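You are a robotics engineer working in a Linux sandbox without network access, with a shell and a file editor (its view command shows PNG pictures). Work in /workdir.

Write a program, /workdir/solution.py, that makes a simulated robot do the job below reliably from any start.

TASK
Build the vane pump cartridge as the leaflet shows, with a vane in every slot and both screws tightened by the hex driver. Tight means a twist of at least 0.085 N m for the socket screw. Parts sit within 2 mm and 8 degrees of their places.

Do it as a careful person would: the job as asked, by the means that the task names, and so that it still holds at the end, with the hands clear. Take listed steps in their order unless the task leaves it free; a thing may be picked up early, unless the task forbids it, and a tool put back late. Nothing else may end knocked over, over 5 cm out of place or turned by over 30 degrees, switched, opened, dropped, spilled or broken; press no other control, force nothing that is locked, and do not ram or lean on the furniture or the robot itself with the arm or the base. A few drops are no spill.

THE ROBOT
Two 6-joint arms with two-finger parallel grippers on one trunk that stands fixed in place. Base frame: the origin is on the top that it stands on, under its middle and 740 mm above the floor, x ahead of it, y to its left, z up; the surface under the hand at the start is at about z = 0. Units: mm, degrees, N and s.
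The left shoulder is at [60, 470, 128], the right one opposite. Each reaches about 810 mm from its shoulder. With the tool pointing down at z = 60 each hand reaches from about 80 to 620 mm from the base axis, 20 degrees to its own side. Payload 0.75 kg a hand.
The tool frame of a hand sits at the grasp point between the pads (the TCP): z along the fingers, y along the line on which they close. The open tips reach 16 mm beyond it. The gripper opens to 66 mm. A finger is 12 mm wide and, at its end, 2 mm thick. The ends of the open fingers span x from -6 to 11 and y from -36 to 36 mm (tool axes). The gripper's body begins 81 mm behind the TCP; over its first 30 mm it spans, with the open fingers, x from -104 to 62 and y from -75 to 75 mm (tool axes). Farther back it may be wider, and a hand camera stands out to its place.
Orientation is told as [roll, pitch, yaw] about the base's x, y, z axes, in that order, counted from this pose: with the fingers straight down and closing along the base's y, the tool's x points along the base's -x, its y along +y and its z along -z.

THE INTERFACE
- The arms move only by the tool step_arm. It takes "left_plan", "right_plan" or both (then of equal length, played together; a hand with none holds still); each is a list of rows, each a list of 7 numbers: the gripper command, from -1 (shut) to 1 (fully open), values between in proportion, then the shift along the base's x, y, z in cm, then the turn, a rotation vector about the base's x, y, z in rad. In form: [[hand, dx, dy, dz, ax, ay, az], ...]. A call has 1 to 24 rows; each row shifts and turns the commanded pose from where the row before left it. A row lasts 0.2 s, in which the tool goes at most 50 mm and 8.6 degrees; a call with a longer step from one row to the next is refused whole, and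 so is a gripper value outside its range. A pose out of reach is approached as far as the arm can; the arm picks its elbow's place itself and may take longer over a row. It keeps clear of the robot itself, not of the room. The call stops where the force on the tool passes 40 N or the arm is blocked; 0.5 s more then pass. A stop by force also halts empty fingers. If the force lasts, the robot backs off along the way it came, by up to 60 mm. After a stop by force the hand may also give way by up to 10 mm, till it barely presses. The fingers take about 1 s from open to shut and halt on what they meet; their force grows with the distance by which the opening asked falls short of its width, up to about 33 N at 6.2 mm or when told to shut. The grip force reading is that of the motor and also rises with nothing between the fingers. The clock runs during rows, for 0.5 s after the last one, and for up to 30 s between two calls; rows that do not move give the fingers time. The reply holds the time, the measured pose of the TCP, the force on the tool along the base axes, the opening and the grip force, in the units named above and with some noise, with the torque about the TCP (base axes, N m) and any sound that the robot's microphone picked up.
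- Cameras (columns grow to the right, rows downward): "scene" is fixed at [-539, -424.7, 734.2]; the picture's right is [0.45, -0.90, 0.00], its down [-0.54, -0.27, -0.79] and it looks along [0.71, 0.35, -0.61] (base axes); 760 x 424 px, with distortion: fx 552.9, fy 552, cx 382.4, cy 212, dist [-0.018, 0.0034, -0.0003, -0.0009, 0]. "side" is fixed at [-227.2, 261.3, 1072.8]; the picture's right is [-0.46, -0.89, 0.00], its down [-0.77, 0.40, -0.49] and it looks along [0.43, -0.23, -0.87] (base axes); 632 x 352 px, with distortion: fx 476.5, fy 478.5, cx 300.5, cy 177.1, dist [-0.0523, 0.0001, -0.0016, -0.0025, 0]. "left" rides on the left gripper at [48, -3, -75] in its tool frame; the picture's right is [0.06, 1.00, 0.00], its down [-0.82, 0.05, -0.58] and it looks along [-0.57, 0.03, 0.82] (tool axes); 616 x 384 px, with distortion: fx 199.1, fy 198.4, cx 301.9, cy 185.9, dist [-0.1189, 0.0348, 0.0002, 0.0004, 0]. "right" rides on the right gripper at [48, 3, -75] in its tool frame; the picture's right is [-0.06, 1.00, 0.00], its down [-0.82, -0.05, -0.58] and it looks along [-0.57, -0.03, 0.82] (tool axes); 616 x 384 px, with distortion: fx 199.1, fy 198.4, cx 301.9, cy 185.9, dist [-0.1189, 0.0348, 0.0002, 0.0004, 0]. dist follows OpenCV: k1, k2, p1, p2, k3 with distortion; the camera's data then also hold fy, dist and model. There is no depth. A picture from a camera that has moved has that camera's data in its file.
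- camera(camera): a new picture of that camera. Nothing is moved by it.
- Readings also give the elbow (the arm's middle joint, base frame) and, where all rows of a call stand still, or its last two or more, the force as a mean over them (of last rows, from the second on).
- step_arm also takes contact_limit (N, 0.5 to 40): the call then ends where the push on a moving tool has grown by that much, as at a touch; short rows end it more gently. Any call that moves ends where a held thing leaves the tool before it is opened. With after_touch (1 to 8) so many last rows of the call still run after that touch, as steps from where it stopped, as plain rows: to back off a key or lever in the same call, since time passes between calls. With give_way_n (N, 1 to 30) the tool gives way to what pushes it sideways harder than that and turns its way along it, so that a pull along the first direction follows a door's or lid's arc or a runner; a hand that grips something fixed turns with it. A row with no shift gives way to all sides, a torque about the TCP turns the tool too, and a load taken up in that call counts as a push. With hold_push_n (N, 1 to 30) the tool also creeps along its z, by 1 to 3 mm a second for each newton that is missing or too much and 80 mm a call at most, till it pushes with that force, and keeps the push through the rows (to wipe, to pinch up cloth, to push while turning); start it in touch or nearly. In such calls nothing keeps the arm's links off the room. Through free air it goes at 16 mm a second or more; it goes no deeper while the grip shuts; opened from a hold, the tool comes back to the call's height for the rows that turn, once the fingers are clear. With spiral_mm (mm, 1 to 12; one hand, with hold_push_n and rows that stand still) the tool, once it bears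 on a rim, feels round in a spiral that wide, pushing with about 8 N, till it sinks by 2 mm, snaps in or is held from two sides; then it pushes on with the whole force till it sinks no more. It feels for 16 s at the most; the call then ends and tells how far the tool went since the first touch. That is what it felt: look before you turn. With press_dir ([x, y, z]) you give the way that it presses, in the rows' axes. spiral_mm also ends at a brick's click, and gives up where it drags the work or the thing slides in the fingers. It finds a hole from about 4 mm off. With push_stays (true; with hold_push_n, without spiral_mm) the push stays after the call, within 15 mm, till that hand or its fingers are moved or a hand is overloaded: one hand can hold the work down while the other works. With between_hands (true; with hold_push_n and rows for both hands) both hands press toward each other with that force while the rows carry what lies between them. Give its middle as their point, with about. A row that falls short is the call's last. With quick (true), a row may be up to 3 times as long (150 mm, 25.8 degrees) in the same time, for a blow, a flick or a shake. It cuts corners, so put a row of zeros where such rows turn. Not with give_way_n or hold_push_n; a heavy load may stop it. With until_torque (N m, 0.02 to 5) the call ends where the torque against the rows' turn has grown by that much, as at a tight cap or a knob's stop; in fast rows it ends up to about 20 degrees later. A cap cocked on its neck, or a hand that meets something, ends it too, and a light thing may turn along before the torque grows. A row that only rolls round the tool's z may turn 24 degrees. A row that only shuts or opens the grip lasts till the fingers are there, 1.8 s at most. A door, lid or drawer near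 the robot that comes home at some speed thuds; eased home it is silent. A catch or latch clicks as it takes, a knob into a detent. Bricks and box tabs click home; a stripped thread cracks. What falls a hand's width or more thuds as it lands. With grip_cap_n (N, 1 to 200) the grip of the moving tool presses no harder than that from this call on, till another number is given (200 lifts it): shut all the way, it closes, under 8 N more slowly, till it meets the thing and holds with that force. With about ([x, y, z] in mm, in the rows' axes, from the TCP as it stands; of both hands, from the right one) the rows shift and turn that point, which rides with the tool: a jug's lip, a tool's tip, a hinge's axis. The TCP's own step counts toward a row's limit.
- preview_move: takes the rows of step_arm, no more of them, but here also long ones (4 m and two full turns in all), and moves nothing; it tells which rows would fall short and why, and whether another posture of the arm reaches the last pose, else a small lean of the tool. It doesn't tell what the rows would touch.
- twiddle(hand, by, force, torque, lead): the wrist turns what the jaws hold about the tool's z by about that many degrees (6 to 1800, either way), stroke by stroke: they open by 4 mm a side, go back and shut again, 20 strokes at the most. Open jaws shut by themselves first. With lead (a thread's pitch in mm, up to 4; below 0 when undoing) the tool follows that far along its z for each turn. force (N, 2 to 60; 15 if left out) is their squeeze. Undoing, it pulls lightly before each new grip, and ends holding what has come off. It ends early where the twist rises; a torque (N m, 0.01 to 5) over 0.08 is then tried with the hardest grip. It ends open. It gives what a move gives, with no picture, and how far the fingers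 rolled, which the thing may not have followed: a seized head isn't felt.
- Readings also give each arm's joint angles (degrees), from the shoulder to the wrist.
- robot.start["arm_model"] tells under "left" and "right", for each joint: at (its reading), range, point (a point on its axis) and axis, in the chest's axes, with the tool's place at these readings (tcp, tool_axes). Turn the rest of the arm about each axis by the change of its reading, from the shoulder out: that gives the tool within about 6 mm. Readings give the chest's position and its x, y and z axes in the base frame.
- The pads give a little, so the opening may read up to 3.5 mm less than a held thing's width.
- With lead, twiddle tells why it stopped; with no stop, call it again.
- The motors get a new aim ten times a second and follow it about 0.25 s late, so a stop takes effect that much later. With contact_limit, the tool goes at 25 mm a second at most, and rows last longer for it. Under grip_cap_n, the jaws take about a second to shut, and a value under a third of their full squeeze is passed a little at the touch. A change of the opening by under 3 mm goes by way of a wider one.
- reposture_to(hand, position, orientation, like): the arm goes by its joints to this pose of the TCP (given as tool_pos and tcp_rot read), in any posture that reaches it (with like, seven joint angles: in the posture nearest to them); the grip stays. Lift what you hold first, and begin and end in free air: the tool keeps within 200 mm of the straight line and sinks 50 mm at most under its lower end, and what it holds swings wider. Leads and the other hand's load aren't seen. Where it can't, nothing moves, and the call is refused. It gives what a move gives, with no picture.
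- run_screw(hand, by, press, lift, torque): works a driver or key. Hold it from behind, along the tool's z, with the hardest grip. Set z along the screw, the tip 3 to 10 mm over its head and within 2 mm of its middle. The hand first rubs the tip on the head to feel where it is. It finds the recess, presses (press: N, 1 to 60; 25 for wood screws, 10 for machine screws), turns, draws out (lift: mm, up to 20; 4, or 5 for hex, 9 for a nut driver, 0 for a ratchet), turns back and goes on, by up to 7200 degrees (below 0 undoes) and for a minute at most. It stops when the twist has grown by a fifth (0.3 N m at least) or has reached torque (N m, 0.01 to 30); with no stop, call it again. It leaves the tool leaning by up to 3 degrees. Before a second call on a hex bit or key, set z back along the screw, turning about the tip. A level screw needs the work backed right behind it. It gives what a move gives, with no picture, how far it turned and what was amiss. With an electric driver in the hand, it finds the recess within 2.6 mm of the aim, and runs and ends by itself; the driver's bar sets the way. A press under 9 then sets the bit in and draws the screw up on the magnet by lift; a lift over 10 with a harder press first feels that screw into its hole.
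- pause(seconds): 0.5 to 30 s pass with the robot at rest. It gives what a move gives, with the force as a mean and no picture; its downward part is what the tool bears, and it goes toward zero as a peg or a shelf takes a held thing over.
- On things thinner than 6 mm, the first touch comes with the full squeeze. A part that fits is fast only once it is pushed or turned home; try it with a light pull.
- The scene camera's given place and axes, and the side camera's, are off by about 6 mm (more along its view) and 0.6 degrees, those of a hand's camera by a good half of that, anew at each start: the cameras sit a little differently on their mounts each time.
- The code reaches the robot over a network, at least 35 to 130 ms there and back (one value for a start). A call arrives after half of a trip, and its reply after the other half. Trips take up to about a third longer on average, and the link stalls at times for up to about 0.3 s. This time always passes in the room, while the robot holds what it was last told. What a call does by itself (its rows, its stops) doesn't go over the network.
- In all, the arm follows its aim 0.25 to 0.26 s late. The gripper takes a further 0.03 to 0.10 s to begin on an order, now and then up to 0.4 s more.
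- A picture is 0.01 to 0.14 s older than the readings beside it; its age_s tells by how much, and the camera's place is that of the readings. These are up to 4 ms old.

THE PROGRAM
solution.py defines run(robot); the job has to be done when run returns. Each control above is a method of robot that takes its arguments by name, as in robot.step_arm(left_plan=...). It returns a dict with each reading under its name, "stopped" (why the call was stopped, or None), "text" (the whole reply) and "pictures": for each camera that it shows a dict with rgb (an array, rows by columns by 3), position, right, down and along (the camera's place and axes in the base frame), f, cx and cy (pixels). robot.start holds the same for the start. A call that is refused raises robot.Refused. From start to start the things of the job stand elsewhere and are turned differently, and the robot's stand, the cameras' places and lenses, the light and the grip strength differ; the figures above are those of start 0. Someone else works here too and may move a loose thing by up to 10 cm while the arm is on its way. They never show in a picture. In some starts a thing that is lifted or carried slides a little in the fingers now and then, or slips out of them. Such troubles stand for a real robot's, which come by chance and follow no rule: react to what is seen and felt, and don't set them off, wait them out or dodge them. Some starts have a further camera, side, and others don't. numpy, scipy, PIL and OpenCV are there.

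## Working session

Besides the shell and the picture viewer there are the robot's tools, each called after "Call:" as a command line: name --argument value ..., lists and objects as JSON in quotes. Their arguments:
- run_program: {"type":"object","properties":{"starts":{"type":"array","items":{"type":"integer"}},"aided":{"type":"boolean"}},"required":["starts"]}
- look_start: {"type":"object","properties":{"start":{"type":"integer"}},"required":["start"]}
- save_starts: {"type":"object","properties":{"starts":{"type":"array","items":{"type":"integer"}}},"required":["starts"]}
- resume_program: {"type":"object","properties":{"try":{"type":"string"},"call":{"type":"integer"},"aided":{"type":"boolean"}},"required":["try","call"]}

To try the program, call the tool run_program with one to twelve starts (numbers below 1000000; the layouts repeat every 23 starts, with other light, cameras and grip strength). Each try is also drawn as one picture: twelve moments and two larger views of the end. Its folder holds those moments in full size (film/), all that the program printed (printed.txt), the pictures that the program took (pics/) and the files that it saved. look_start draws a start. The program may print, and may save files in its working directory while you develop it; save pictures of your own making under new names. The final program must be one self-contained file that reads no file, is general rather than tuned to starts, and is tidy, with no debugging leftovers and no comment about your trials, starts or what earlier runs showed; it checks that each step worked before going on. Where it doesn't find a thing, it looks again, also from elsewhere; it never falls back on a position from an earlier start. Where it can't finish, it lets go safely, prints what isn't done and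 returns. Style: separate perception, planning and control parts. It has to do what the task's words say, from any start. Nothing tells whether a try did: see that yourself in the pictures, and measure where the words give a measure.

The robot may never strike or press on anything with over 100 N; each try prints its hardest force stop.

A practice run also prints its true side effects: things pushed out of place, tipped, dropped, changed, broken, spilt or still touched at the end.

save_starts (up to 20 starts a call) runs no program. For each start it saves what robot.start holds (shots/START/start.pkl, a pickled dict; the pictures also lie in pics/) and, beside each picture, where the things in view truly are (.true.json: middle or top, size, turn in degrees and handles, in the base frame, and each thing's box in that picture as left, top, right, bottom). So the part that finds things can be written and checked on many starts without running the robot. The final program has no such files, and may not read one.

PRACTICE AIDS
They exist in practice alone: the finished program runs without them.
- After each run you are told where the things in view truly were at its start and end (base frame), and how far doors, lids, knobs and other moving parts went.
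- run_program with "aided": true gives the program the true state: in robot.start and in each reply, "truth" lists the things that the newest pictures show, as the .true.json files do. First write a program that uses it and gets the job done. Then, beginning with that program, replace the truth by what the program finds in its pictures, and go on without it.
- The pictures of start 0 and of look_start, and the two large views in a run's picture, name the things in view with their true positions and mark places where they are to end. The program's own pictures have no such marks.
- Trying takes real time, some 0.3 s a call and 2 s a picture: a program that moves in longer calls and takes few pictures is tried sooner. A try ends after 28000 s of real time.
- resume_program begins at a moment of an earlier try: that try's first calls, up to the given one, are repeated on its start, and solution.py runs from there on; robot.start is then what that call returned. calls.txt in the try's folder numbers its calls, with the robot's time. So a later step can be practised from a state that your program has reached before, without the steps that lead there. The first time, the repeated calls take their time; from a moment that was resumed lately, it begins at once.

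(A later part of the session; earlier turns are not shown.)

```bash
cd /workdir && cat src/g_job.py src/z_dev.py
```

```text
# ============================================================================
# THE JOB
# ============================================================================

LEAFLET = [("pin", 2), ("rotor", 1), ("cam ring", 1), ("vane", 10), ("top plate", 1), ("screw", 2)]
ATTEMPTS = 6
HOVER = 4.5
DITHER = np.vstack([(0, 0), (0, 0), polar(0.7, 137.5 * np.arange(40))])
THREAD_TURN = 360 * 5.0  # a screw runs down 5 mm
TIGHT_LAG = 1.1  # the wrist trails by this much more than in free air under about 0.18 N m


class Job:
    def __init__(self, robot):
        self.link = Link(robot)
        self.arms = {side: Arm(self.link, side) for side in SHOULDERS}
        self.bench = Bench()
        self.rolled = [0.0, 0.0]  # how far the driver has turned on each screw

    # ---- seeing ------------------------------------------------------------

    @staticmethod
    def picture(arm, measure_rod=False):
        """A new picture with the hand masked; it also tells how the hand holds its load."""
        picture = Picture(arm.shoot(), arm.tool @ arm.mount, arm.stance(arm.tool))
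        held = arm.held
        picture.hide_fingers(arm.tool, arm.opening + (3 if held and held.name == "hex driver" else 0))
        if held:
            pose = None
            if held.name in DISC_SIZES:
                pose = held_disc(picture, held.name, held.pose)
            elif held.name == "hex driver" and measure_rod:
                pose = held_driver(picture, held.pose)
            if pose is not None:
                held.pose = pose
            picture.held = dict(vars(held))  # dev
            hide_held(picture, held.name, held.pose)
        return picture

    def look(self, arm, name, measure_rod=False):
        picture = self.picture(arm, measure_rod)
        before = self.bench.pose(name)
        fit = self.bench.track(picture, name)
        if fit is None and self.bench.find([picture], name):
            fit = self.bench.track(picture, name)
        if fit is None:
            raise Lost(name)
        if apart(before, self.bench.pose(name), 25, 12):
            raise Setback(f"the {name} has been moved")
        if name == "port plate" and self.bench.built["rotor"] and not self.bench.built["top plate"]:
            self.bench.track_spin(picture, fit.pose)
        return picture, fit.pose

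    def calibrate(self):
        """Finds where each camera sits on its hand."""
        for arm in self.arms.values():
            arm.follow([in_reach(arm.side, raised(arm.aim, max(0, 225 - arm.aim[2, 3]))), survey_poses(arm.side)[0]])
        for arm in self.arms.values():
            for pose in survey_poses(arm.side):
                self.travel(arm, pose)
                shots = []
                for opening in (FULL_OPENING, 20):
                    arm.grip(opening)
                    shots.append((arm.shoot(), arm.opening))
                mount = fit_mount(arm.side, shots)
                if mount is not None:
                    arm.mount, arm.asked_opening = mount, FULL_OPENING
                    break
            else:
                raise Trouble(f"the {arm.side} camera does not show its fingers")

    def survey(self, names=THINGS):
        """Looks over the whole bench for things, and again from elsewhere for those not found."""
        for second_round in (False, True):
            pictures = []
            for side in SHOULDERS:
                arm = self.use(side)
                for pose in survey_poses(side, second_round):
                    self.travel(arm, pose)
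                    pictures.append(self.picture(arm))
            names = [name for name in names if not self.bench.find(pictures, name)]
            if not names:
                return
        raise Trouble(f"the {names[0]} is nowhere to be seen")

    def search(self, name):
        """Looks for a thing from above its last place, then all over the bench."""
        pose = self.bench.pose(name)
        arm = self.holder() or self.use(nearest_side(pose))
        outward = polar(90, bearing(SHOULDERS[arm.side] - pose[:3, 3]))
        views = survey_poses(arm.side) + survey_poses(arm.side, True)
        for view in sorted(views, key=lambda view: norm((view - pose)[:2, 3] - outward))[:2]:
            self.travel(arm, view)
            if self.bench.find([self.picture(arm)], name):
                return
        self.survey([name])

    # ---- moving ------------------------------------------------------------

    def holder(self):
        return next((arm for arm in self.arms.values() if arm.held), None)

    def use(self, side):
        """Gives an arm, with the other one out of its way."""
        for other in self.arms.values():
            if other.side != side:
                self.park(other)
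        return self.arms[side]

    def park(self, arm):
        if abs(arm.tool[1, 3]) < 320 or arm.tool[2, 3] < 190:
            self.travel(arm, rest_pose(arm.side))

    def travel(self, arm, goal):
        sag = 7 if arm.stance(goal).load else 0
        arm.follow([raised(pose, sag) for pose in Planner(self.bench).way(arm.side, arm.tool, goal, arm.body)])

    def goal(self, arm, name, local):
        """What the arm must read to stand at a pose that is given in a thing's frame."""
        tool = self.bench.places[name].pose @ local
        for _ in range(2):
            tool = self.bench.expect(arm.stance(tool), name)[0] @ local
        return tool

    def costs(self, arm, name, options, opening):
        """How awkward each tool pose, given in a thing's frame, is for the arm."""
        planner, body, pose = Planner(self.bench, name), hand_points(opening), self.bench.pose(name)
        return np.array([planner.cost(arm.side, pose @ local, body)
                         + 0.01 * abs(swing(arm.side, arm.tool, pose @ local))
                         + (view_cost(local) if name == "port plate" else 0) for local in options])

    def aim_at(self, arm, name, local, measure_rod=False):
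        """Stands at a pose in a thing's frame and looks, till the picture agrees."""
        self.bench.places[name].loosen(0.7, 0.7)
        for _ in range(3):
            arm.settle(self.goal(arm, name, local), 2.5, 3)
            self.look(arm, name, measure_rod)
            miss = step_between(arm.tool, self.goal(arm, name, local))
            if norm(miss[:3]) < 6 and norm(miss[3:]) < 3:
                return

    # ---- taking and fitting --------------------------------------------------

    def take(self, kind, later_seats=()):
        """Picks up a part, by a grip that also suits its seats; gives the arm that holds it."""
        if self.holder():
            return self.holder()
        handling, source = HANDLING[kind], STOCKED_IN.get(kind, kind)
        socket = self.bench.stock[kind][0] if kind in STOCKED_IN else np.eye(4)
        options = []
        for arm in self.arms.values():
            costs = self.costs(arm, source, [socket @ grip for grip in handling.grips], handling.opening)
            for cost, grip in zip(costs, handling.grips):
                if later_seats and kind in DISC_SIZES:
                    cost += self.costs(arm, "port plate", [raised(seat, handling.mouth - handling.plunge) @ grip
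                                                           for seat in later_seats], handling.opening).min()
                options.append((cost + 25 * (arm.side != nearest_side(self.bench.pose(source))), arm.side, grip))
        cost, side, grip = min(options, key=lambda option: option[0])
        say(' TAKE', kind, side, round(cost))  # dev
        if cost >= 1000:
            raise Trouble(f"the {kind} is out of reach")
        arm, local = self.use(side), socket @ grip
        clear = handling.height - (grip[2, 3] - TIP_Z)
        arm.asked_opening = max(handling.opening, 50)
        self.travel(arm, self.goal(arm, source, raised(local, clear + 24)))
        self.aim_at(arm, source, raised(local, clear + 10))
        arm.asked_opening = handling.opening
        arm.settle(self.goal(arm, source, raised(local, clear + 4)), 1.0, 3)
        goal = self.goal(arm, source, local)
        arm.settle(goal, 0.6)
        if norm(step_between(arm.tool, goal)[:3]) < 3.5:
            arm.grip(0)
        say('  gripped', arm.opening, arm.reading('grip_force'), step_between(goal, arm.tool))  # dev
        if arm.asked_opening or not handling.widths[0] < arm.opening < handling.widths[1]:
            arm.grip(handling.opening)
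            arm.rise(clear + 20)
            self.bench.places[source].loosen(4, 4)
            raise Setback(f"the fingers missed the {kind}")
        slip = step_between(inv(grip), inv(arm.tool) @ goal @ inv(grip)) * (1, 0, 1, 0, 1, 0)
        arm.held = Held(kind, nudged(inv(grip), slip), arm.opening)
        self.bench.places[source].loosen(1.5, 1.5)
        if kind in STOCKED_IN:
            self.bench.stock[kind].pop(0)
        arm.rise(handling.drawn + 20, 6)
        if kind not in STOCKED_IN:
            del self.bench.places[kind]
        return arm

    def insert(self, arm, target, options):
        """Leads the held part into the handiest of its seats and lets go; gives that seat."""
        kind, handling = arm.held.name, HANDLING[arm.held.name]
        costs = self.costs(arm, target, [raised(seat, handling.mouth - handling.plunge) @ inv(arm.held.pose)
                                         for seat in options], handling.opening)
        say(' INSERT', kind, round(costs.min()))  # dev
        if costs.min() >= 1000:
            raise Trouble(f"the place for the {kind} is out of reach")
        seat = options[costs.argmin()]

        def above(height, aside=0.0):
            return raised(seat, handling.mouth + height) @ inv(arm.held.pose) @ frame((-aside, 0, 0))

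        self.travel(arm, self.goal(arm, target, above(26, handling.aside)))
        for shift in DITHER[:6]:
            if handling.aside:
                self.aim_at(arm, target, above(20, handling.aside), measure_rod=True)
                arm.settle(self.goal(arm, target, above(16)), 2.5, 3)
            self.aim_at(arm, target, above(10))
            goal = upright(*shift) @ self.goal(arm, target, above(HOVER))
            arm.settle(goal, 0.45)
            way = arm.tool[2, 3] - goal[2, 3] + HOVER + handling.plunge
            hover = arm.aim
            if arm.lower(way, handling.overdrive) > way - 3 and self.hangs_level(arm):
                arm.grip(min(handling.opening, arm.opening + 10))
                arm.rise(handling.height + 22)
                arm.grip(FULL_OPENING)
                self.bench.places[target].loosen(1.5, 2)
                return seat
            say('  MISSED', kind)  # dev
            note(self.picture(arm), [], 'missed')  # dev
            arm.rise(hover[2, 3] + 16 - arm.aim[2, 3])
            self.bench.places[target].loosen(1.5, 2)
        raise Setback(f"the {kind} does not go in")

    def hangs_level(self, arm):
        """Tells that a disc has not tipped in the fingers, as it does when it lands on a pin."""
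        if arm.held.name not in ("cam ring", "top plate"):
            return True
        before = arm.held.pose
        self.picture(arm)
        change = step_between(before, arm.held.pose)
        return before is not arm.held.pose and norm(change[3:5]) < 4 and abs(change[2]) < 3

    def place_plate(self):
        """Stands the port plate where both arms can work on it."""
        spot = work_spot(self.bench)
        say(' spot', self.bench.pose('port plate')[:2, 3], spot[:2, 3])  # dev
        if not apart(spot, self.bench.pose("port plate"), 1, 1):
            return
        arm = self.take("port plate")
        planner, handling = Planner(self.bench), HANDLING["port plate"]
        spot = min((spot, turned(spot, 180)),
                   key=lambda pose: planner.cost(arm.side, pose @ inv(arm.held.pose), arm.body)
                   + 0.1 * abs(swing(arm.side, arm.tool, pose @ inv(arm.held.pose))))
        self.travel(arm, raised(spot, 30) @ inv(arm.held.pose))
        self.bench.places["port plate"] = Place(spot, np.zeros(3))
        arm.settle(self.goal(arm, "port plate", raised(inv(arm.held.pose), 20)), 2.5, 3)
        arm.lower(45, handling.overdrive)
        arm.grip(handling.opening)
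        arm.rise(60)
        arm.grip(FULL_OPENING)
        self.bench.places["port plate"].loosen(6, 6)
        self.look(arm, "port plate")

    def fit_part(self, kind, number):
        if len(self.bench.built[kind]) <= number:
            options = seats(self.bench, kind, number)
            arm = self.take(kind, options)
            self.bench.built[kind].append(self.insert(arm, "port plate", options))
            self.look(arm, "port plate")

    # ---- tightening ----------------------------------------------------------

    def stroke_start(self, arm, number):
        """The tool's yaw on the cartridge that leaves the wrist a long way to roll, and a good view."""
        hole, plate = SCREW_HOLES[number], self.bench.pose("port plate")
        planner, body = Planner(self.bench, "port plate"), hand_points(arm.opening)
        tools = {yaw: plate @ upright(*hole, STACK_TOP + 5, yaw) @ DOWN @ frame(-arm.held.pose[:3, 3])
                 for yaw in range(0, 360, 15)}
        free = {yaw: joint_room(arm.side, tool) > 12 and planner.room(tool, body) > 12 for yaw, tool in tools.items()}

        def length(yaw):
            return 15 * (sum(1 for _ in itertools.takewhile(free.get, (yaw - np.arange(0, 316, 15)) % 360)) - 1)

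        yaw = max((yaw for yaw in tools if abs(wrapped(yaw - bearing(hole))) < 100), key=length)
        return yaw, length(yaw)

    def tighten(self, number):
        """Turns a screw down, stroke by stroke, till it has twice stood against the wrist."""
        arm = self.take("hex driver")
        hole, stands = SCREW_HOLES[number], 0
        yaw, length = self.stroke_start(arm, number)
        say(' TIGHTEN', number, yaw, length)  # dev

        def above(height, aside=0.0):
            head = PORT_HEIGHT + SCREW_LENGTH - min(self.rolled[number], THREAD_TURN) / 360
            return (upright(*polar(norm(hole) + aside, bearing(hole)), head + height, yaw)
                    @ DOWN @ frame(-arm.held.pose[:3, 3]))

        self.travel(arm, self.goal(arm, "port plate", above(30, DRIVER_ASIDE)))
        free_lag = max(arm.roll(15) for _ in range(3))
        arm.roll(-45)
        misses = 0
        for stroke in range(30):
            last = self.rolled[number] > THREAD_TURN - 90
            arm.visit += 1
            self.aim_at(arm, "port plate", above(20, DRIVER_ASIDE), measure_rod=True)
            if last:
                self.aim_at(arm, "port plate", above(7))
            goal = upright(*0.8 * DITHER[misses]) @ self.goal(arm, "port plate", above(6))
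            arm.settle(goal, 0.35 if last else 0.8)
            hover = arm.aim
            arm.lower(13, 2.5, 2.5)
            low = step_between(goal, arm.tool)[:3] + (0, 0, 6)  # dev
            done, lag, lags = 0, 0.0, []
            while done < (min(length, 135) if last else length) and lag < TIGHT_LAG:
                angle = 15 if self.rolled[number] > THREAD_TURN - 90 else min(75, length - done)
                lag = arm.roll(angle) - free_lag
                lags.append((lag, arm.reading('ft_torque')[2]))  # dev
                done += angle
                self.rolled[number] += angle
            say('  STROKE', stroke, 'rolled', self.rolled[number], low, step_between(goal, arm.tool)[:3] + (0, 0, 6), 'free %.1f' % free_lag, np.transpose(lags).round(2).tolist(), screws())  # dev
            back = 3 + max(lag, 0)
            arm.roll(-back)
            arm.rise(hover[2, 3] + 18 - arm.aim[2, 3], 6)
            arm.roll(back - done)
            stands += lag >= TIGHT_LAG
            misses += self.rolled[number] > THREAD_TURN + 540 and lag < TIGHT_LAG
            self.bench.places["port plate"].loosen(*((2, 3) if last else (0.5, 0.5)))
            if stands >= 2:
                return
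        raise Trouble("the screw does not get tight")

    def put_driver_back(self):
        if not self.bench.stock["hex driver"]:
            arm = self.holder()
            self.insert(arm, "screw block", [DRIVER_SOCKET])
            self.bench.stock["hex driver"].append(DRIVER_SOCKET)

    def recover(self, kind, pose):
        """Finds a part again that has left the fingers at about this pose."""
        for arm in self.arms.values():
            if arm.asked_opening < FULL_OPENING:
                arm.rise(max(0, 110 - arm.tool[2, 3]))
                arm.grip(FULL_OPENING)
                note(self.picture(arm), [], 'dropped')  # dev
        if kind not in DISC_SIZES:
            if kind in self.bench.built: self.bench.built[kind].append(seats(self.bench, kind, len(self.bench.built[kind]))[0]); return  # dev
            raise Trouble(f"the {kind} was dropped")
        self.bench.places[kind] = Place(flattened(pose), np.square([15.0, 15.0, 6.0]))
        self.search(kind)

    # ---- the whole -----------------------------------------------------------

    def steps(self):
        return ([("find the cameras' places", self.calibrate), ("find the parts", self.survey),
                 ("stand the port plate in reach", self.place_plate)]
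                + [(f"fit {kind} {number + 1} of {count}", partial(self.fit_part, kind, number))
                   for kind, count in LEAFLET for number in range(count)]
                + [(f"tighten screw {number + 1}", partial(self.tighten, number)) for number in range(2)]
                + [("put the driver back", self.put_driver_back)])

    def persist(self, step):
        """Does a step, starting it afresh after each setback."""
        for _ in range(ATTEMPTS):
            try:
                return step()
            except Dropped as dropped:
                say('  DROPPED', dropped)  # dev
                self.recover(*dropped.args)
            except Lost as lost:
                say('  LOST', lost)  # dev
                self.search(str(lost))
            except Setback as setback:
                say('  SETBACK', setback)  # dev
        raise Trouble("too many setbacks")

    def finish(self):
        for arm in self.arms.values():
            self.park(arm)


import pickle, base64, traceback, zlib, time, io
np.set_printoptions(suppress=True, precision=2, linewidth=250)
LOG = []; NOTES = []; SAID = []
def say(*a):
    SAID.append('%4d ' % REC.n + ' '.join(map(str, a)))
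class Rec:
    def __init__(s, r): s.r = r; s.start = r.start; s.Refused = r.Refused; s.n = 0; s.truth = []
    def __getattr__(s, name):
        def f(**k):
            r = getattr(s.r, name)(**k); s.n += 1
            q = {a: v for a, v in r.items() if a != 'text'}; s.truth = r.get('truth', [])
            q['pictures'] = {c: {a: v for a, v in d.items() if a != 'rgb'} for c, d in r.get('pictures', {}).items()}
            LOG.append((s.n, name, k, q))
            bad = {a: v for a, v in r.items() if v and not a.startswith(('left_', 'right_', 'chest', 'left joints', 'right joints', 'stopped ', 'stops so')) and a not in ('t', 'text', 'truth', 'pictures', 'taken')}
            if bad: say('   !!', bad)
            return r
        return f
def screws(): return [(int(t['centre'][2]), int(t['yaw'])) for t in REC.truth if t['name'] in ('port plate', 'socket screw')]
def note(picture, items, tag=''):
    NOTES.append(dict(n=picture.n, tag=tag, stance=vars(picture.stance), camera=picture.camera, free=zlib.compress(np.packbits(picture.free).tobytes()), opening=picture.opening,
        held=getattr(picture, 'held', None), items=[(vars(s), p) for s, p in items]))
_pi = Picture.hide_fingers
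def _hf(s, tool, opening): s.n = REC.n; s.opening = opening; _pi(s, tool, opening)
Picture.hide_fingers = _hf
class PK(pickle.Pickler):
    def persistent_id(s, o):
        if isinstance(o, Rec): return 'robot'
        if isinstance(o, type) and globals().get(o.__name__) is o: return o.__name__
class UP(pickle.Unpickler):
    def persistent_load(s, i): return REC if i == 'robot' else globals()[i]
def dumps(o):
    b = io.BytesIO(); PK(b).dump(o); return b.getvalue()
def slim(job):
    for k in ('pictures', 'truth', 'text'): job.link.readings.pop(k, None)
def run(robot):
    global REC
    REC = Rec(robot); first = 0; t0 = time.time(); c0 = time.process_time()
    if STATE: job, first, REC.n = UP(io.BytesIO(zlib.decompress(base64.b64decode(STATE)))).load()
    else: job = Job(REC)
    try:
        for i, (words, f) in enumerate(job.steps()):
            if i < first: continue
            if i >= LAST: break
            say('== step', i, words, 't', job.link.readings['t'])
            job.persist(f)
            slim(job); open('state%02d.bin' % (i + 1), 'wb').write(zlib.compress(dumps((job, i + 1, REC.n))))
        else: job.finish()
        say('== end t', job.link.readings['t']); print('done', REC.n, job.link.readings['t'])
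        EXTRA(job)
    except Exception as e: say(traceback.format_exc()); print('FAILED', i, words, REC.n, repr(e))
    print('real %d cpu %d' % (time.time() - t0, time.process_time() - c0))
    open('said.txt', 'w').write('\n'.join(SAID) + '\n')
    pickle.dump((LOG, NOTES), open('log.pkl', 'wb'))
def EXTRA(job): pass
```

View /workdir/start0/pics/000_scene.png

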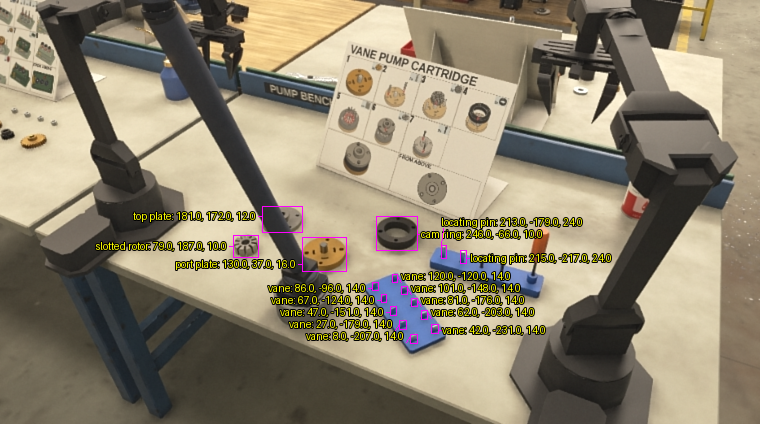

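```bash
cd /workdir && cat dev/show.py dev/ev.sh dev/acc.py dev/p1.py dev/t5.py dev/lay.py; ls runs | tail -30; ls runs/023_start4; du -sh runs
```

```text
exec(open('/workdir/dev/off.py').read())
import zlib,json
def say(*a): 
    if VERB: print(*a)
VERB=1
def note(*a): pass
def rundir(run): return glob.glob(f'/workdir/runs/{run.replace("s","_start") if "_" not in run else run}{"" if "s" in run else "*"}')[0].rstrip('/')+'/'
class LN(dict):
    def __missing__(n,k):
        d=dict(n['data']);d['rgb']=cv2.imread(n['file'])[...,::-1]
        p=Picture(d,n['camera'],Stance(**n['stance']));p.free=np.unpackbits(np.frombuffer(zlib.decompress(n['free']),np.uint8)).reshape(p.free.shape);return p
def load(run):
    D=rundir(run);LOG,NOTES=pickle.load(open(D+'log.pkl','rb'));R={e[0]:e for e in LOG};out=[]
    F=sorted(glob.glob(D+'pics/*.png'),key=lambda f:int(f.split('/')[-1].split('_')[0]));C=[e[0] for e in LOG if e[1]=='camera'];F=dict(zip(C,F[-len(C):]))
    for n in NOTES:
        n=LN(n);n['file']=F[n['n']];n['data']=R[n['n']][3]['pictures'][n['stance']['side']];n['tool']=n['stance']['tool']
        n['items']=[(Shape(**s),q) for s,q in n['items']];n['truth']=R[n['n']][3].get('truth');out.append(n)
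    return LOG,out
if __name__=='__main__':
    o=dict(a.split('=') for a in sys.argv[2:]);LOG,N=load(sys.argv[1])
    lo,hi=map(int,o.get('r','0,99999').split(','));N=[n for n in N if lo<=n['n']<=hi]
    if 'n' in o: N=[n for n in N if str(n['n']) in o['n'].split(',')]
    box=tuple(map(int,o.get('box','185,20,425,220').split(',')))
    grid([draw(n['pic'],n['items'] if 'raw' not in o else [],box,float(o.get('sc',1.5)),label=str(n['n'])+' '+n['tag']) for n in N[:int(o.get('max',16))]],int(o.get('cols',4)))
for d in $(ls -d runs/$1_start* | sort -V); do echo -n "## ${d##*start}: "; grep -E "== step|!!|SETBACK|LOST|DROPPED|MISSED|Error" $d/said.txt | grep -v "!! {'stops so" | awk '/== step/{s=$0;next}{if(s)print s;s="";print}' | sed -E -e "s/\{'stopped': 'stopped in//; s/; the commanded.*//; s/ +/ /g; s/[0-9]+ == step ([0-9]+) (fit )?([a-z ]*).*/[\1 \3]/; s/\{'(left|right) hand out of reach.*/OOR/; s/row [0-9]+ \((l|r).*passed its limit at ([0-9]+).*/F\1\2/; s/row.*held thing left.*/left/; s/, array.*//; s/!! //" | grep -v "was stopped" | cut -c1-${2:-60} | tr -d '\n' ; echo; done
exec(open('/workdir/dev/show.py').read().split("if __name__")[0])
TN={'cam ring':('cam ring',10),'rotor':('slotted rotor',10),'top plate':('top plate',11.5),'pin':('locating pin',20),'vane':('vane',10),'screw':('socket screw',21),'hex driver':('hex driver',67)}
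def err(q,plate=None,held=None):
    h=q['held'];nm,z=TN[h['name']];P=[t for t in q['truth'] if t['name']=='port plate'];H=[t for t in q['truth'] if t['name']==nm and t['centre'][2]>35]
    if not(P and H): return None
    plate=q['items'][0][1] if plate is None else plate;held=h['pose'] if held is None else held
    yaw=P[0]['yaw']+180*(abs(wrapped(P[0]['yaw']-yaw_of(plate)))>90)
    true=carried(inv(upright(*P[0]['centre'][:2],0,yaw)),H[0]['centre']);est=carried(inv(plate)@q['tool']@held,(0,0,z))
    return (inv(q['tool'])@plate)[:3,:3]@(est-true)
if __name__=='__main__':
  E={}
  for s in sys.argv[2:]:
    LOG,N=load(sys.argv[1]+'s'+s)
    for q in N:
        if q['held'] and q['tag']=='port plate' and q['held']['name'] in TN:
            e=err(q)
            if e is not None:
                d=norm(carried(inv(q['items'][0][1])@q['tool']@q['held']['pose'],(0,0,0))[:2])
                E.setdefault((q['held']['name'],d>25 and q['held']['name'] in DISC_SIZES),[]).append((s,q['n'],e))
  for k,v in E.items():
    e=np.array([x[2] for x in v]);print(k,len(e),'mean',e.mean(0),'sd',e.std(0),[(x[0],x[1],x[2].round(1).tolist()) for x in v if norm(x[2][:2])>1.7][:7])
exec(open('/workdir/dev/t5.py').read().split("def stocked")[0])
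class FA:
    def __init__(s,side): s.side=side;s.tool=rest_pose(side)
def plan(T):
    b=Bench();b.places={n:Place(p,np.ones(3)) for n,p in T.items()};j=Job.__new__(Job);j.bench=b;A={s:FA(s) for s in SHOULDERS}
    sp=work_spot(b);o='%s->%s %3d'%(T['port plate'][:2,3].astype(int),sp[:2,3].astype(int),norm((sp-T['port plate'])[:2,3]))
    def take(kind,later=()):
        h,src=HANDLING[kind],STOCKED_IN.get(kind,kind);sock=b.stock[kind][0] if kind in STOCKED_IN else np.eye(4);O=[]
        for a in A.values():
            for c,g in zip(j.costs(a,src,[sock@g for g in h.grips],h.opening),h.grips):
                d=j.costs(a,'port plate',[raised(s,h.mouth-h.plunge)@g for s in later],h.opening).min() if later and c<900 else 0
                O.append((c+d+25*(a.side!=nearest_side(b.pose(src))),c,d,a.side,g))
        _,c,d,side,g=min(O,key=lambda o:o[0])
        if kind in STOCKED_IN: b.stock[kind].pop(0)
        else: del b.places[kind]
        return c,d,side,g
    o+=' P%d'%take('port plate')[0];b.places['port plate']=Place(sp,np.ones(3))
    for kind,n in LEAFLET:
        R=[]
        for i in range(n): S=seats(b,kind,i);R.append(take(kind,S[::2] if len(S)>10 else S));b.built[kind].append(S[0])
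        o+=' %s%s %d/%d'%(kind[:3],R[0][2][0].upper(),max(r[0] for r in R),max(r[1] for r in R))
    c,_,side,g=take('hex driver');a=A[side];a.held=Held('hex driver',inv(g),22);a.opening=22
    o+=' drv %d'%c
    for i in (0,1):
        yaw,l=j.stroke_start(a,i);o+=' %d/%.2f'%(l,stretch(side,sp@upright(*polar(56,bearing(SCREW_HOLES[i])),56+40,yaw)@g))
    return o
if __name__=='__main__':
  for s in range(23): print('%2d'%s,plan(truth(s)),flush=True)
exec(open('/workdir/dev/show.py').read().split("if __name__")[0]);sys.path.insert(0,'/workdir/dev');from lay import lay
def truth(s):
    L=lay(s%23);T={}
    for n,k in (('port plate',)*2,('cam ring',)*2,('slotted rotor','rotor'),('top plate',)*2):
        t=[t for t in L if t['name']==n][0];T[k]=upright(*t['centre'][:2],0,t['yaw'])
    V=[t for t in L if t['name']=='vane'];T['vane block']=upright(*np.mean([t['centre'][:2] for t in V],0),0,V[0]['yaw']+90)
    V=[t for t in L if t['name']=='locating pin'];T['screw block']=upright(*np.mean([t['centre'][:2] for t in V],0),0,V[0]['yaw'])@upright(66)
    return T
def stocked(n,*ks): return sum((SHAPES[k].at(p) for k,S in ks for p in S),SHAPES[n])
LK={'port plate':Looks(SHAPES['port plate'],42,180,[(patch_ring(28,14),BRASS)]),'cam ring':Looks(SHAPES['cam ring'],42,180,[(patch_ring(34,20),STEEL)]),
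 'top plate':Looks(SHAPES['top plate'],42,180,[(patch_ring(28,10),STEEL)]),'rotor':Looks(SHAPES['rotor'],24,36,[(patch_ring(18,20),STEEL)]),
 'vane block':Looks(stocked('vane block',('vane',VANE_SOCKETS)),90,180,[(patch_rows(170,30,10),BLUE)]),
 'screw block':Looks(stocked('screw block',('pin',PIN_SOCKETS),('screw',SCREW_SOCKETS),('hex driver',[DRIVER_SOCKET])),105,360,[(patch_rows(210,15,18),BLUE),(np.array([(85,0,z) for z in (80,95,110,125)]),ORANGE)])}
if __name__=='__main__':
  for s in map(int,sys.argv[2:]):
    LOG,N=load(sys.argv[1]+'_start%d/'%s);T=truth(s);pics=[];t0=time.time()
    for side in SHOULDERS:
        M=[n for n in N if n['side']==side];mount=fit_mount(side,[(n['pic'].data,n['opening']) for n in M[:2]])
        if mount is None: print('NO MOUNT',side);mount=CAMERA_MOUNTS[side]
        for n in M:
            if n['opening']>50: p=Picture(n['pic'].data,n['tool']@mount);p.hide_fingers(n['tool'],n['opening']);pics.append(p)
    o=[]
    for name,lk in LK.items():
        C=candidates(pics,lk);r=''
        for m,i,f in C[:5]:
            d=norm((f.pose-T[name])[:2,3]);a=abs(wrapped(yaw_of(f.pose)-yaw_of(T[name]),lk.period))
            r+=' %d%s'%(100*m,'' if d<45 and a<10 else 'y' if d<45 else 'X')
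        o.append(name[:3]+r)
    print(s,' |'.join(o),'%.0fs'%(time.time()-t0),flush=True)
import json,glob,numpy as np
def lay(s):
    L={}
    for f in glob.glob(f'/workdir/shots/{s}/pics/*.true.json'):
        for t in json.load(open(f))['things']: L[(t['name'],tuple(t['centre']))]=t
    return list(L.values())
if __name__=='__main__':
  for s in range(23):
    L=lay(s);o=[]
    for n in('port plate','cam ring','slotted rotor','top plate','vane','locating pin'):
        A=[t for t in L if t['name']==n]
        if not A: o.append(n[:4]+' -');continue
        c=np.mean([t['centre'] for t in A],0);o.append('%s %4d %4d %4d'%(n.split()[-1][:3] if n[0] in 'csl' else n[:3],c[0],c[1],A[0]['yaw']))
        if n[0]=='p': o[-1]+=' L%d R%d'%(np.hypot(c[0]-60,c[1]-470),np.hypot(c[0]-60,c[1]+470))
    print('%2d'%s,' | '.join(o))
  print({t['name'] for s in range(23) for t in lay(s)})
017_start0
018_start0
019_start0
020_start0
021_start0
021_start1
021_start10
021_start11
021_start2
021_start3
021_start4
021_start5
021_start6
021_start7
021_start8
021_start9
022_start2
023_start0
023_start1
023_start10
023_start11
023_start2
023_start3
023_start4
023_start5
023_start6
023_start7
023_start8
023_start9
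024_start0
calls.txt
film
film.png
log.pkl
pics
printed.txt
said.txt
solution.py
state01.bin
state02.bin
state03.bin
state04.bin
state05.bin
state06.bin
state07.bin
state08.bin
state09.bin
state10.bin
state11.bin
state12.bin
state13.bin
state14.bin
state15.bin
state16.bin
state17.bin
1.1G	runs
```

```bash
cd /workdir && cat dev/off.py; cut -c1-170 runs/023_start4/said.txt | sed -n '/step 5 /,/step 8 /p;/step 17/,$p' | head -120; cat runs/023_start4/printed.txt
```

```text
import glob,pickle,time,sys
for f in sorted(glob.glob('/workdir/src/[a-y]_*.py')): exec(compile(open(f).read(),f,'exec'))
np.set_printoptions(suppress=True,precision=2,linewidth=200)
def toolof(rd,h):
    M=np.eye(4);M[:3,:3]=Rotation.from_euler('xyz',rd[h+'_tcp_rot'],degrees=True).as_matrix();M[:3,3]=rd[h+'_tool_pos'];return M@DOWN
def draw(pic,items,box=None,sc=2,size=(240,170),label=''):
    if box is None:
        c=pic.project(carried(items[0][1],(0,0,15))) ;x=int(np.clip(c[0]-size[0]/2,0,616-size[0]));y=int(np.clip(c[1]-size[1]/2,0,384-size[1]));box=(x,y,x+size[0],y+size[1])
    im=np.uint8(255*(pic.rgb/255)**.75)[box[1]:box[3],box[0]:box[2],::-1];im=cv2.resize(np.ascontiguousarray(im),None,fx=sc,fy=sc,interpolation=cv2.INTER_CUBIC)
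    for (shape,pose),col in zip(items,((0,0,255),(0,255,0),(255,0,255))*9):
        P,_=pic.samples(shape,pose)
        for (u,v),s in zip(pic.project(P),pic.shows(P)): cv2.circle(im,(int((u-box[0]+.5)*sc),int((v-box[1]+.5)*sc)),0 if sc<3 else 1,col if s else (255,255,0),-1)
    cv2.putText(im,label,(3,14),0,.45,(0,255,255),1)
    return im
def grid(ims,cols,out='/workdir/v/a.png'):
    ims=list(ims);H=max(i.shape[0] for i in ims);W=max(i.shape[1] for i in ims)
    ims=[np.pad(i,((0,H-i.shape[0]),(0,W-i.shape[1]),(0,0))) for i in ims]
    while len(ims)%cols: ims.append(ims[0]*0)
    cv2.imwrite(out,np.vstack([np.hstack(ims[i:i+cols]) for i in range(0,len(ims),cols)]))
  95 == step 5 fit rotor 1 of 1 t 173.6
  95  TAKE rotor left 5
  98    settled 1 [-0.03  0.05 -0.43 -0.11  0.02 -0.25]
  99   look rotor 149 199 [ 1.25 -4.55  0.47 -0.15  0.47 -0.23] [2.05 2.92 1.54 0.61 0.44 0.9 ]
 100    settled 1 [ 0.81  0.25 -0.22 -0.01 -0.03 -0.04]
 105    settled 5 [-0.31  0.75 -0.58  0.24  0.09 -0.13]
 106   gripped 45.8 32.6 [ 0.19 -0.38 -0.2  -0.11 -0.04  0.12]
 107  INSERT rotor 5
 109    settled 1 [ 0.23 -1.7   0.86 -0.15 -0.13  0.15]
 110   held rotor 129 175 [-0.08  0.19 -0.34 -0.17  0.61 -0.13]
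 110   look port plate 180 189 [ 0.7   0.16  0.4  -0.11  0.08 -0.82] [2.68 3.96 3.24 0.77 0.5  0.92]
 111    settled 1 [ 0.03  0.35 -1.09  0.16  0.05 -0.15]
 112    settled 1 [ 0.27 -1.89  0.72 -0.12 -0.01  0.38]
 113   held rotor 133 175 [-0.03 -0.01  0.09 -0.1   0.02  0.05]
 113   look port plate 117 128 [-0.41 -0.    0.03  0.02 -0.06 -0.35] [0.93 1.22 0.92 0.34 0.29 0.74]
 115    settled 2 [-0.15 -0.23  0.42 -0.18 -0.13 -0.17]
 118    lowered 22.1 22.1 22.9 [0.8, -3.1, 4.0]
 122   look port plate 194 237 [ 0.09 -0.23  0.5   0.3   0.29  0.17] [1.85 2.29 0.99 0.37 0.31 2.02]
 122   spin -0.2 129 160
 122 == step 6 fit cam ring 1 of 1 t 216.3
 122  TAKE cam ring left 4
 124    settled 1 [ 0.2  -0.17  1.75 -0.09 -0.13 -0.08]
 125   look cam ring 187 263 [-2.68  0.26  1.84  0.21 -0.32 -0.5 ] [2.22 2.55 1.74 0.58 0.52 0.89]
 126    settled 1 [-0.09  0.1  -0.08 -0.18 -0.07 -0.04]
 129    settled 3 [-0.28 -0.11 -0.41  0.15  0.1   0.05]
 130   gripped 15.6 33.4 [-0.04  0.25  0.2  -0.06  0.01 -0.15]
 131  INSERT cam ring 4
 133    settled 1 [ 1.04  2.18 -0.45  0.29  0.22  0.09]
 134   held cam ring 130 187 [-1.98  0.34  2.02 -0.15  1.81 -6.43]
 134   look port plate 68 75 [-0.35  0.98  1.    0.06 -0.08  0.2 ] [2.39 3.72 3.13 0.73 0.49 0.79]
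 134   spin -0.1 51 74
 135    settled 1 [ 1.52 -0.95 -0.89 -0.02 -0.23  0.23]
 136    settled 1 [-1.46 -0.4  -0.39 -0.02 -0.1  -0.15]
 137   held cam ring 136 187 [ 0.04  0.05  0.03  0.12  0.04 -0.32]
 137   look port plate 56 73 [-0.21 -0.72 -0.97 -0.02 -0.02 -0.1 ] [1.   1.18 0.79 0.33 0.31 0.78]
 137   spin -0.1 35 49
 140    settled 3 [ 0.57  0.08 -0.28  0.12 -0.14  0.18]
 143    lowered 17.7 18.0 18.0 [1.3, -1.1, 0.8]
 144   held cam ring 141 189 [ 0.15  0.14  0.01 -0.07  0.32 -0.09]
 148   look port plate 212 290 [-0.72 -0.24 -0.04  0.01  0.23  0.06] [1.85 2.2  0.94 0.35 0.31 2.06]
 148   spin -0.3 120 160
 148 == step 7 fit vane 1 of 10 t 255.2
 148  TAKE vane right 3
 152    settled 1 [-0.7   0.57 -1.5  -0.09 -0.03  0.35]
 153   look vane block 158 173 [-2.64  0.5  -1.22 -0.16 -0.35  0.22] [2.14 3.22 1.87 0.65 0.45 0.86]
 154    settled 1 [-0.01 -0.75 -0.63  0.1   0.15 -0.26]
 156    settled 2 [ 0.25 -0.02 -0.34 -0.01  0.06  0.06]
 157   gripped 1.8 32.6 [-0.37 -0.28 -0.16 -0.12 -0.02 -0.06]
 158  INSERT vane 4
 161    settled 1 [-0.19  0.1   1.17  0.39  0.06  0.31]
 162   look port plate 205 275 [-0.51  1.07 -1.4  -0.    0.09  0.2 ] [1.97 2.11 1.08 0.42 0.37 0.88]
 162   spin 0.1 99 149
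 168    settled 6 [-0.14  0.01  0.11  0.13  0.08  0.04]
 171    lowered 14.4 14.6 14.5 [0.4, 2.1, 5.8]
 175   look port plate 248 319 [ 0.44 -0.07  0.05  0.35 -0.12 -0.23] [1.53 1.54 0.41 0.31 0.29 2.01]
 175   spin 0.0 117 160
 175 == step 8 fit vane 2 of 10 t 303.1
 391 == step 17 fit top plate 1 of 1 t 624.2
 391  TAKE top plate left 3
 394    settled 1 [ 0.36 -0.92 -0.4  -0.1  -0.02  0.28]
 395   look top plate 211 258 [ 0.39 -2.19  0.63 -0.42 -0.11  0.1 ] [1.76 2.59 1.3  0.55 0.41 0.89]
 396    settled 1 [ 0.45 -0.42 -0.73  0.01 -0.17  0.19]
 397    settled 1 [ 0.22 -0.23  0.77 -0.04  0.16 -0.53]
 398   gripped 35.4 32.9 [-0.16  0.45 -1.06  0.04 -0.16  0.53]
 399  INSERT top plate 2
 401    settled 1 [-1.29 -0.78  0.18  0.21  0.12 -0.04]
 402   held top plate 145 209 [-0.11  0.35 -0.47 -0.59  0.32  0.42]
 402   look port plate 74 89 [-0.98 -0.27  0.38 -0.01 -0.09 -0.29] [2.54 3.77 3.08 0.73 0.48 0.87]
 402   spin 7.3 61 74
 403    settled 1 [ 0.85 -0.72  2.06 -0.15  0.12  0.19]
 404    settled 1 [ 0.54  1.17 -2.79  0.27  0.19  0.21]
 405   held top plate 145 210 [-0.18 -0.13  0.22  0.11 -0.34  0.04]
 405   look port plate 0 0 [0.  2.4 0.  0.  0.  0. ] [0.91 1.02 0.68 0.35 0.32 0.81]
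 405   find port plate 0.18 (33, 137, array([  3.9 , -31.72,   2.69]), 141.9295654302813)
 405   LOST port plate
 407   held top plate 160 210 [ 0.11 -0.11 -0.09 -0.54  0.34  0.7 ]
 407   find port plate 0.27 (65, 188, array([374.67,  71.22,  -0.13]), 103.64161494227467)
 409   held top plate 160 210 [ 0.03 -0.03 -0.03  0.16  0.03  0.01]
 409   find port plate 0.29 (48, 117, array([-33.99, -10.52,  -0.31]), 80.90407805138025)
 411   held top plate 170 210 [ 0.04  0.11 -0.02  0.41  0.22 -1.03]
 413   held top plate 150 210 [-0.01 -0.2  -0.27  0.39 -0.21  0.88]
 415   held top plate 166 211 [-0.    0.1   0.34 -0.94 -0.06  0.24]
 417   held top plate 166 210 [-0.02 -0.01 -0.14  0.45  0.21 -0.5 ]
 426   find port plate 0.62 (247, 348, array([122.76,  27.13,  -7.2 ]), 56.67537188473748)
 426   look port plate 169 285 [-0.39 -2.65 -2.08  0.55  0.14  0.  ] [2.77 2.96 2.05 0.48 0.43 0.53]
 426   look port plate 225 316 [-0.07 -0.76  0.35 -0.26 -0.07 -0.04] [2.2  2.3  1.12 0.38 0.35 0.46]
 426  INSERT top plate 2
 427    !! {'stopped': 'stopped in row 14 (left hand): the force on the tool passed its limit at 51 N (the readings are from after the stop) (hand on the other arm); the 
 427   SETBACK the left arm was stopped on its way
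 427  INSERT top plate 2
 428    !! {'stopped': 'stopped in row 5 (left hand): the force on the tool passed its limit at 48 N (the readings are from after the stop) (hand on the other arm); the c
 428   SETBACK the left arm was stopped on its way
 428  INSERT top plate 2
 429    !! {'stopped': 'stopped in row 5 (left hand): the force on the tool passed its limit at 51 N (the readings are from after the stop) (hand on the other arm); the c
 429   SETBACK the left arm was stopped on its way
 429  INSERT top plate 2
 430    !! {'stopped': 'stopped in row 5 (right hand): the force on the tool passed its limit at 40 N (the readings are from after the stop) (hand on the other arm); the 
 430   SETBACK the left arm was stopped on its way
 430  INSERT top plate 2
 431    !! {'left hand out of reach, approached as far as the arm can': 'row 7 (row 7: the arm would meet the other arm; short by 26.0 mm and 2.0 degrees)', 'stops so far
 431   SETBACK the left arm was stopped on its way
 431 Traceback (most recent call last):
  File "solution.py", line 1776, in run
    job.persist(f)
    ~~~~~~~~~~~^^^
  File "solution.py", line 1725, in persist
    raise Trouble("too many setbacks")
<run_path>.Trouble: too many setbacks

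FAILED 17 fit top plate 1 of 1 431 Trouble('too many setbacks')
real 897 cpu 65
```

```bash
cd /workdir && python3 dev/lay.py; python3 dev/show.py 023s4 r=385,420 box=130,0,490,300 sc=1.2 cols=3 max=6
```

```text
 0 por  130   37 -100 L438 R511 | rin  246  -66  -98 | rot   79  187   -2 | top  181  172 -164 | van   64 -163  -35 | pin  214 -198  -87
 1 por  176   24 -167 L460 R507 | rin  224 -116   35 | rot  250 -302  -20 | top   -3 -184  131 | van  178  236  150 | pin   27  169   93
 2 por  257  170  148 L358 R669 | rin  252   19 -116 | rot   25  221 -138 | top  179  336 -100 | van   76 -253    9 | pin  278 -149 -119
 3 por  153   18 -175 L461 R496 | rin  210 -319 -101 | rot  126 -149   80 | top   64 -310   56 | van  176  265 -168 | pin  -14  149   66
 4 por  116   28  -19 L445 R501 | rin  270  189 -176 | rot  120  275  -79 | top   -5  235  -87 | van   50 -214   23 | pin  189 -104  -83
 5 por  210 -118  -84 L606 R382 | rin   12  118  -31 | rot  202   -2 -125 | top  207  102   72 | van   63 -226    4 | pin  254 -244 -109
 6 por  215  -20  -52 L513 R475 | rin   35  131   38 | rot  179  178  -90 | top  153  327  -25 | van   88 -212   11 | pin  196 -191  -64
 7 por  139   10  -98 L466 R486 | rin  -13  269  130 | rot  188  347 -176 | top  126  154 -109 | van   97 -209   20 | pin  273 -100 -105
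 8 por  177  -11 -153 L495 R473 | rin   85  239  137 | rot   18  103 -123 | top  323  213 -174 | van   64 -180   -2 | pin  212 -225 -106
 9 por  188   38 -110 L450 R523 | rin   67  154  100 | rot   53  299  133 | top  251  213 -175 | van   88 -145    3 | pin  233  -92  -79
10 por  115   34    6 L439 R506 | rin  108  177 -120 | rot   54  319  -17 | top  248  144  164 | van   98 -180   24 | pin  227  -86  -86
11 por  231  -75  120 L571 R430 | rin   49 -142  -86 | rot  310 -232 -106 | top  132 -279  -62 | van  246  203 -167 | pin   89  103  124
12 por   15  136   75 L337 R607 | rin  215 -227 -101 | rot  151   66  110 | top  144  -39  -10 | van  268  207  171 | pin  142  167   92
13 por  174  -95  -46 L576 R391 | rin  105   97  -90 | rot  259  214 -108 | top  265  103   -2 | van   39 -195   -5 | pin  155 -269  -70
14 por  161   99    1 L384 R577 | rin  104  216    9 | rot  -19  158  110 | top  287  322 -118 | van   72 -236  -27 | pin  215  -17  -64
15 por  228   53   -8 L449 R549 | rin   63  316  146 | rot  118  -26  123 | top  114  187 -175 | van   35 -187   -5 | pin  160 -291  -73
16 por  128   36 -112 L439 R510 | rin    3  134  113 | rot  -89  301  -72 | top    8  315  177 | van   24 -168   -3 | pin  145 -118  -57
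17 por  196   -6  -15 L495 R483 | rin   -4  121   86 | rot   66  276 -112 | top  245  208  -38 | van   35 -189  -19 | pin  212 -179  -64
18 por  174   -6   18 L489 R477 | rin  180 -177  118 | rot  222 -354  -95 | top  -44 -315  141 | van  243  201  161 | pin   28  113   94
19 por  217   78  -50 L422 R570 | rin   28  160  -62 | rot   76  312   35 | top  239  241   -7 | van   79 -210   28 | pin  227  -81  -70
20 por  129   44  119 L431 R518 | rin  138  247  177 | rot  125  343  119 | top  249    8    8 | van   21 -236   -8 | pin  195 -116 -105
21 por  130  -80  -82 L554 R396 | rin  118   64  -78 | rot   69  167 -122 | top  288  297  -21 | van   96 -313   25 | pin  227 -211  -67
22 por  147  -79   -6 L555 R400 | rin  215 -390  -68 | rot  -33 -112   91 | top  176 -210 -100 | van  238  154  147 | pin   19  130   68
{'cam ring', 'socket screw', 'vane block', 'slotted rotor', 'screw block', 'port plate', 'top plate', 'locating pin', 'lid', 'oil can', 'leaflet', 'vane', 'penetrating oil can', 'hex driver'}
```

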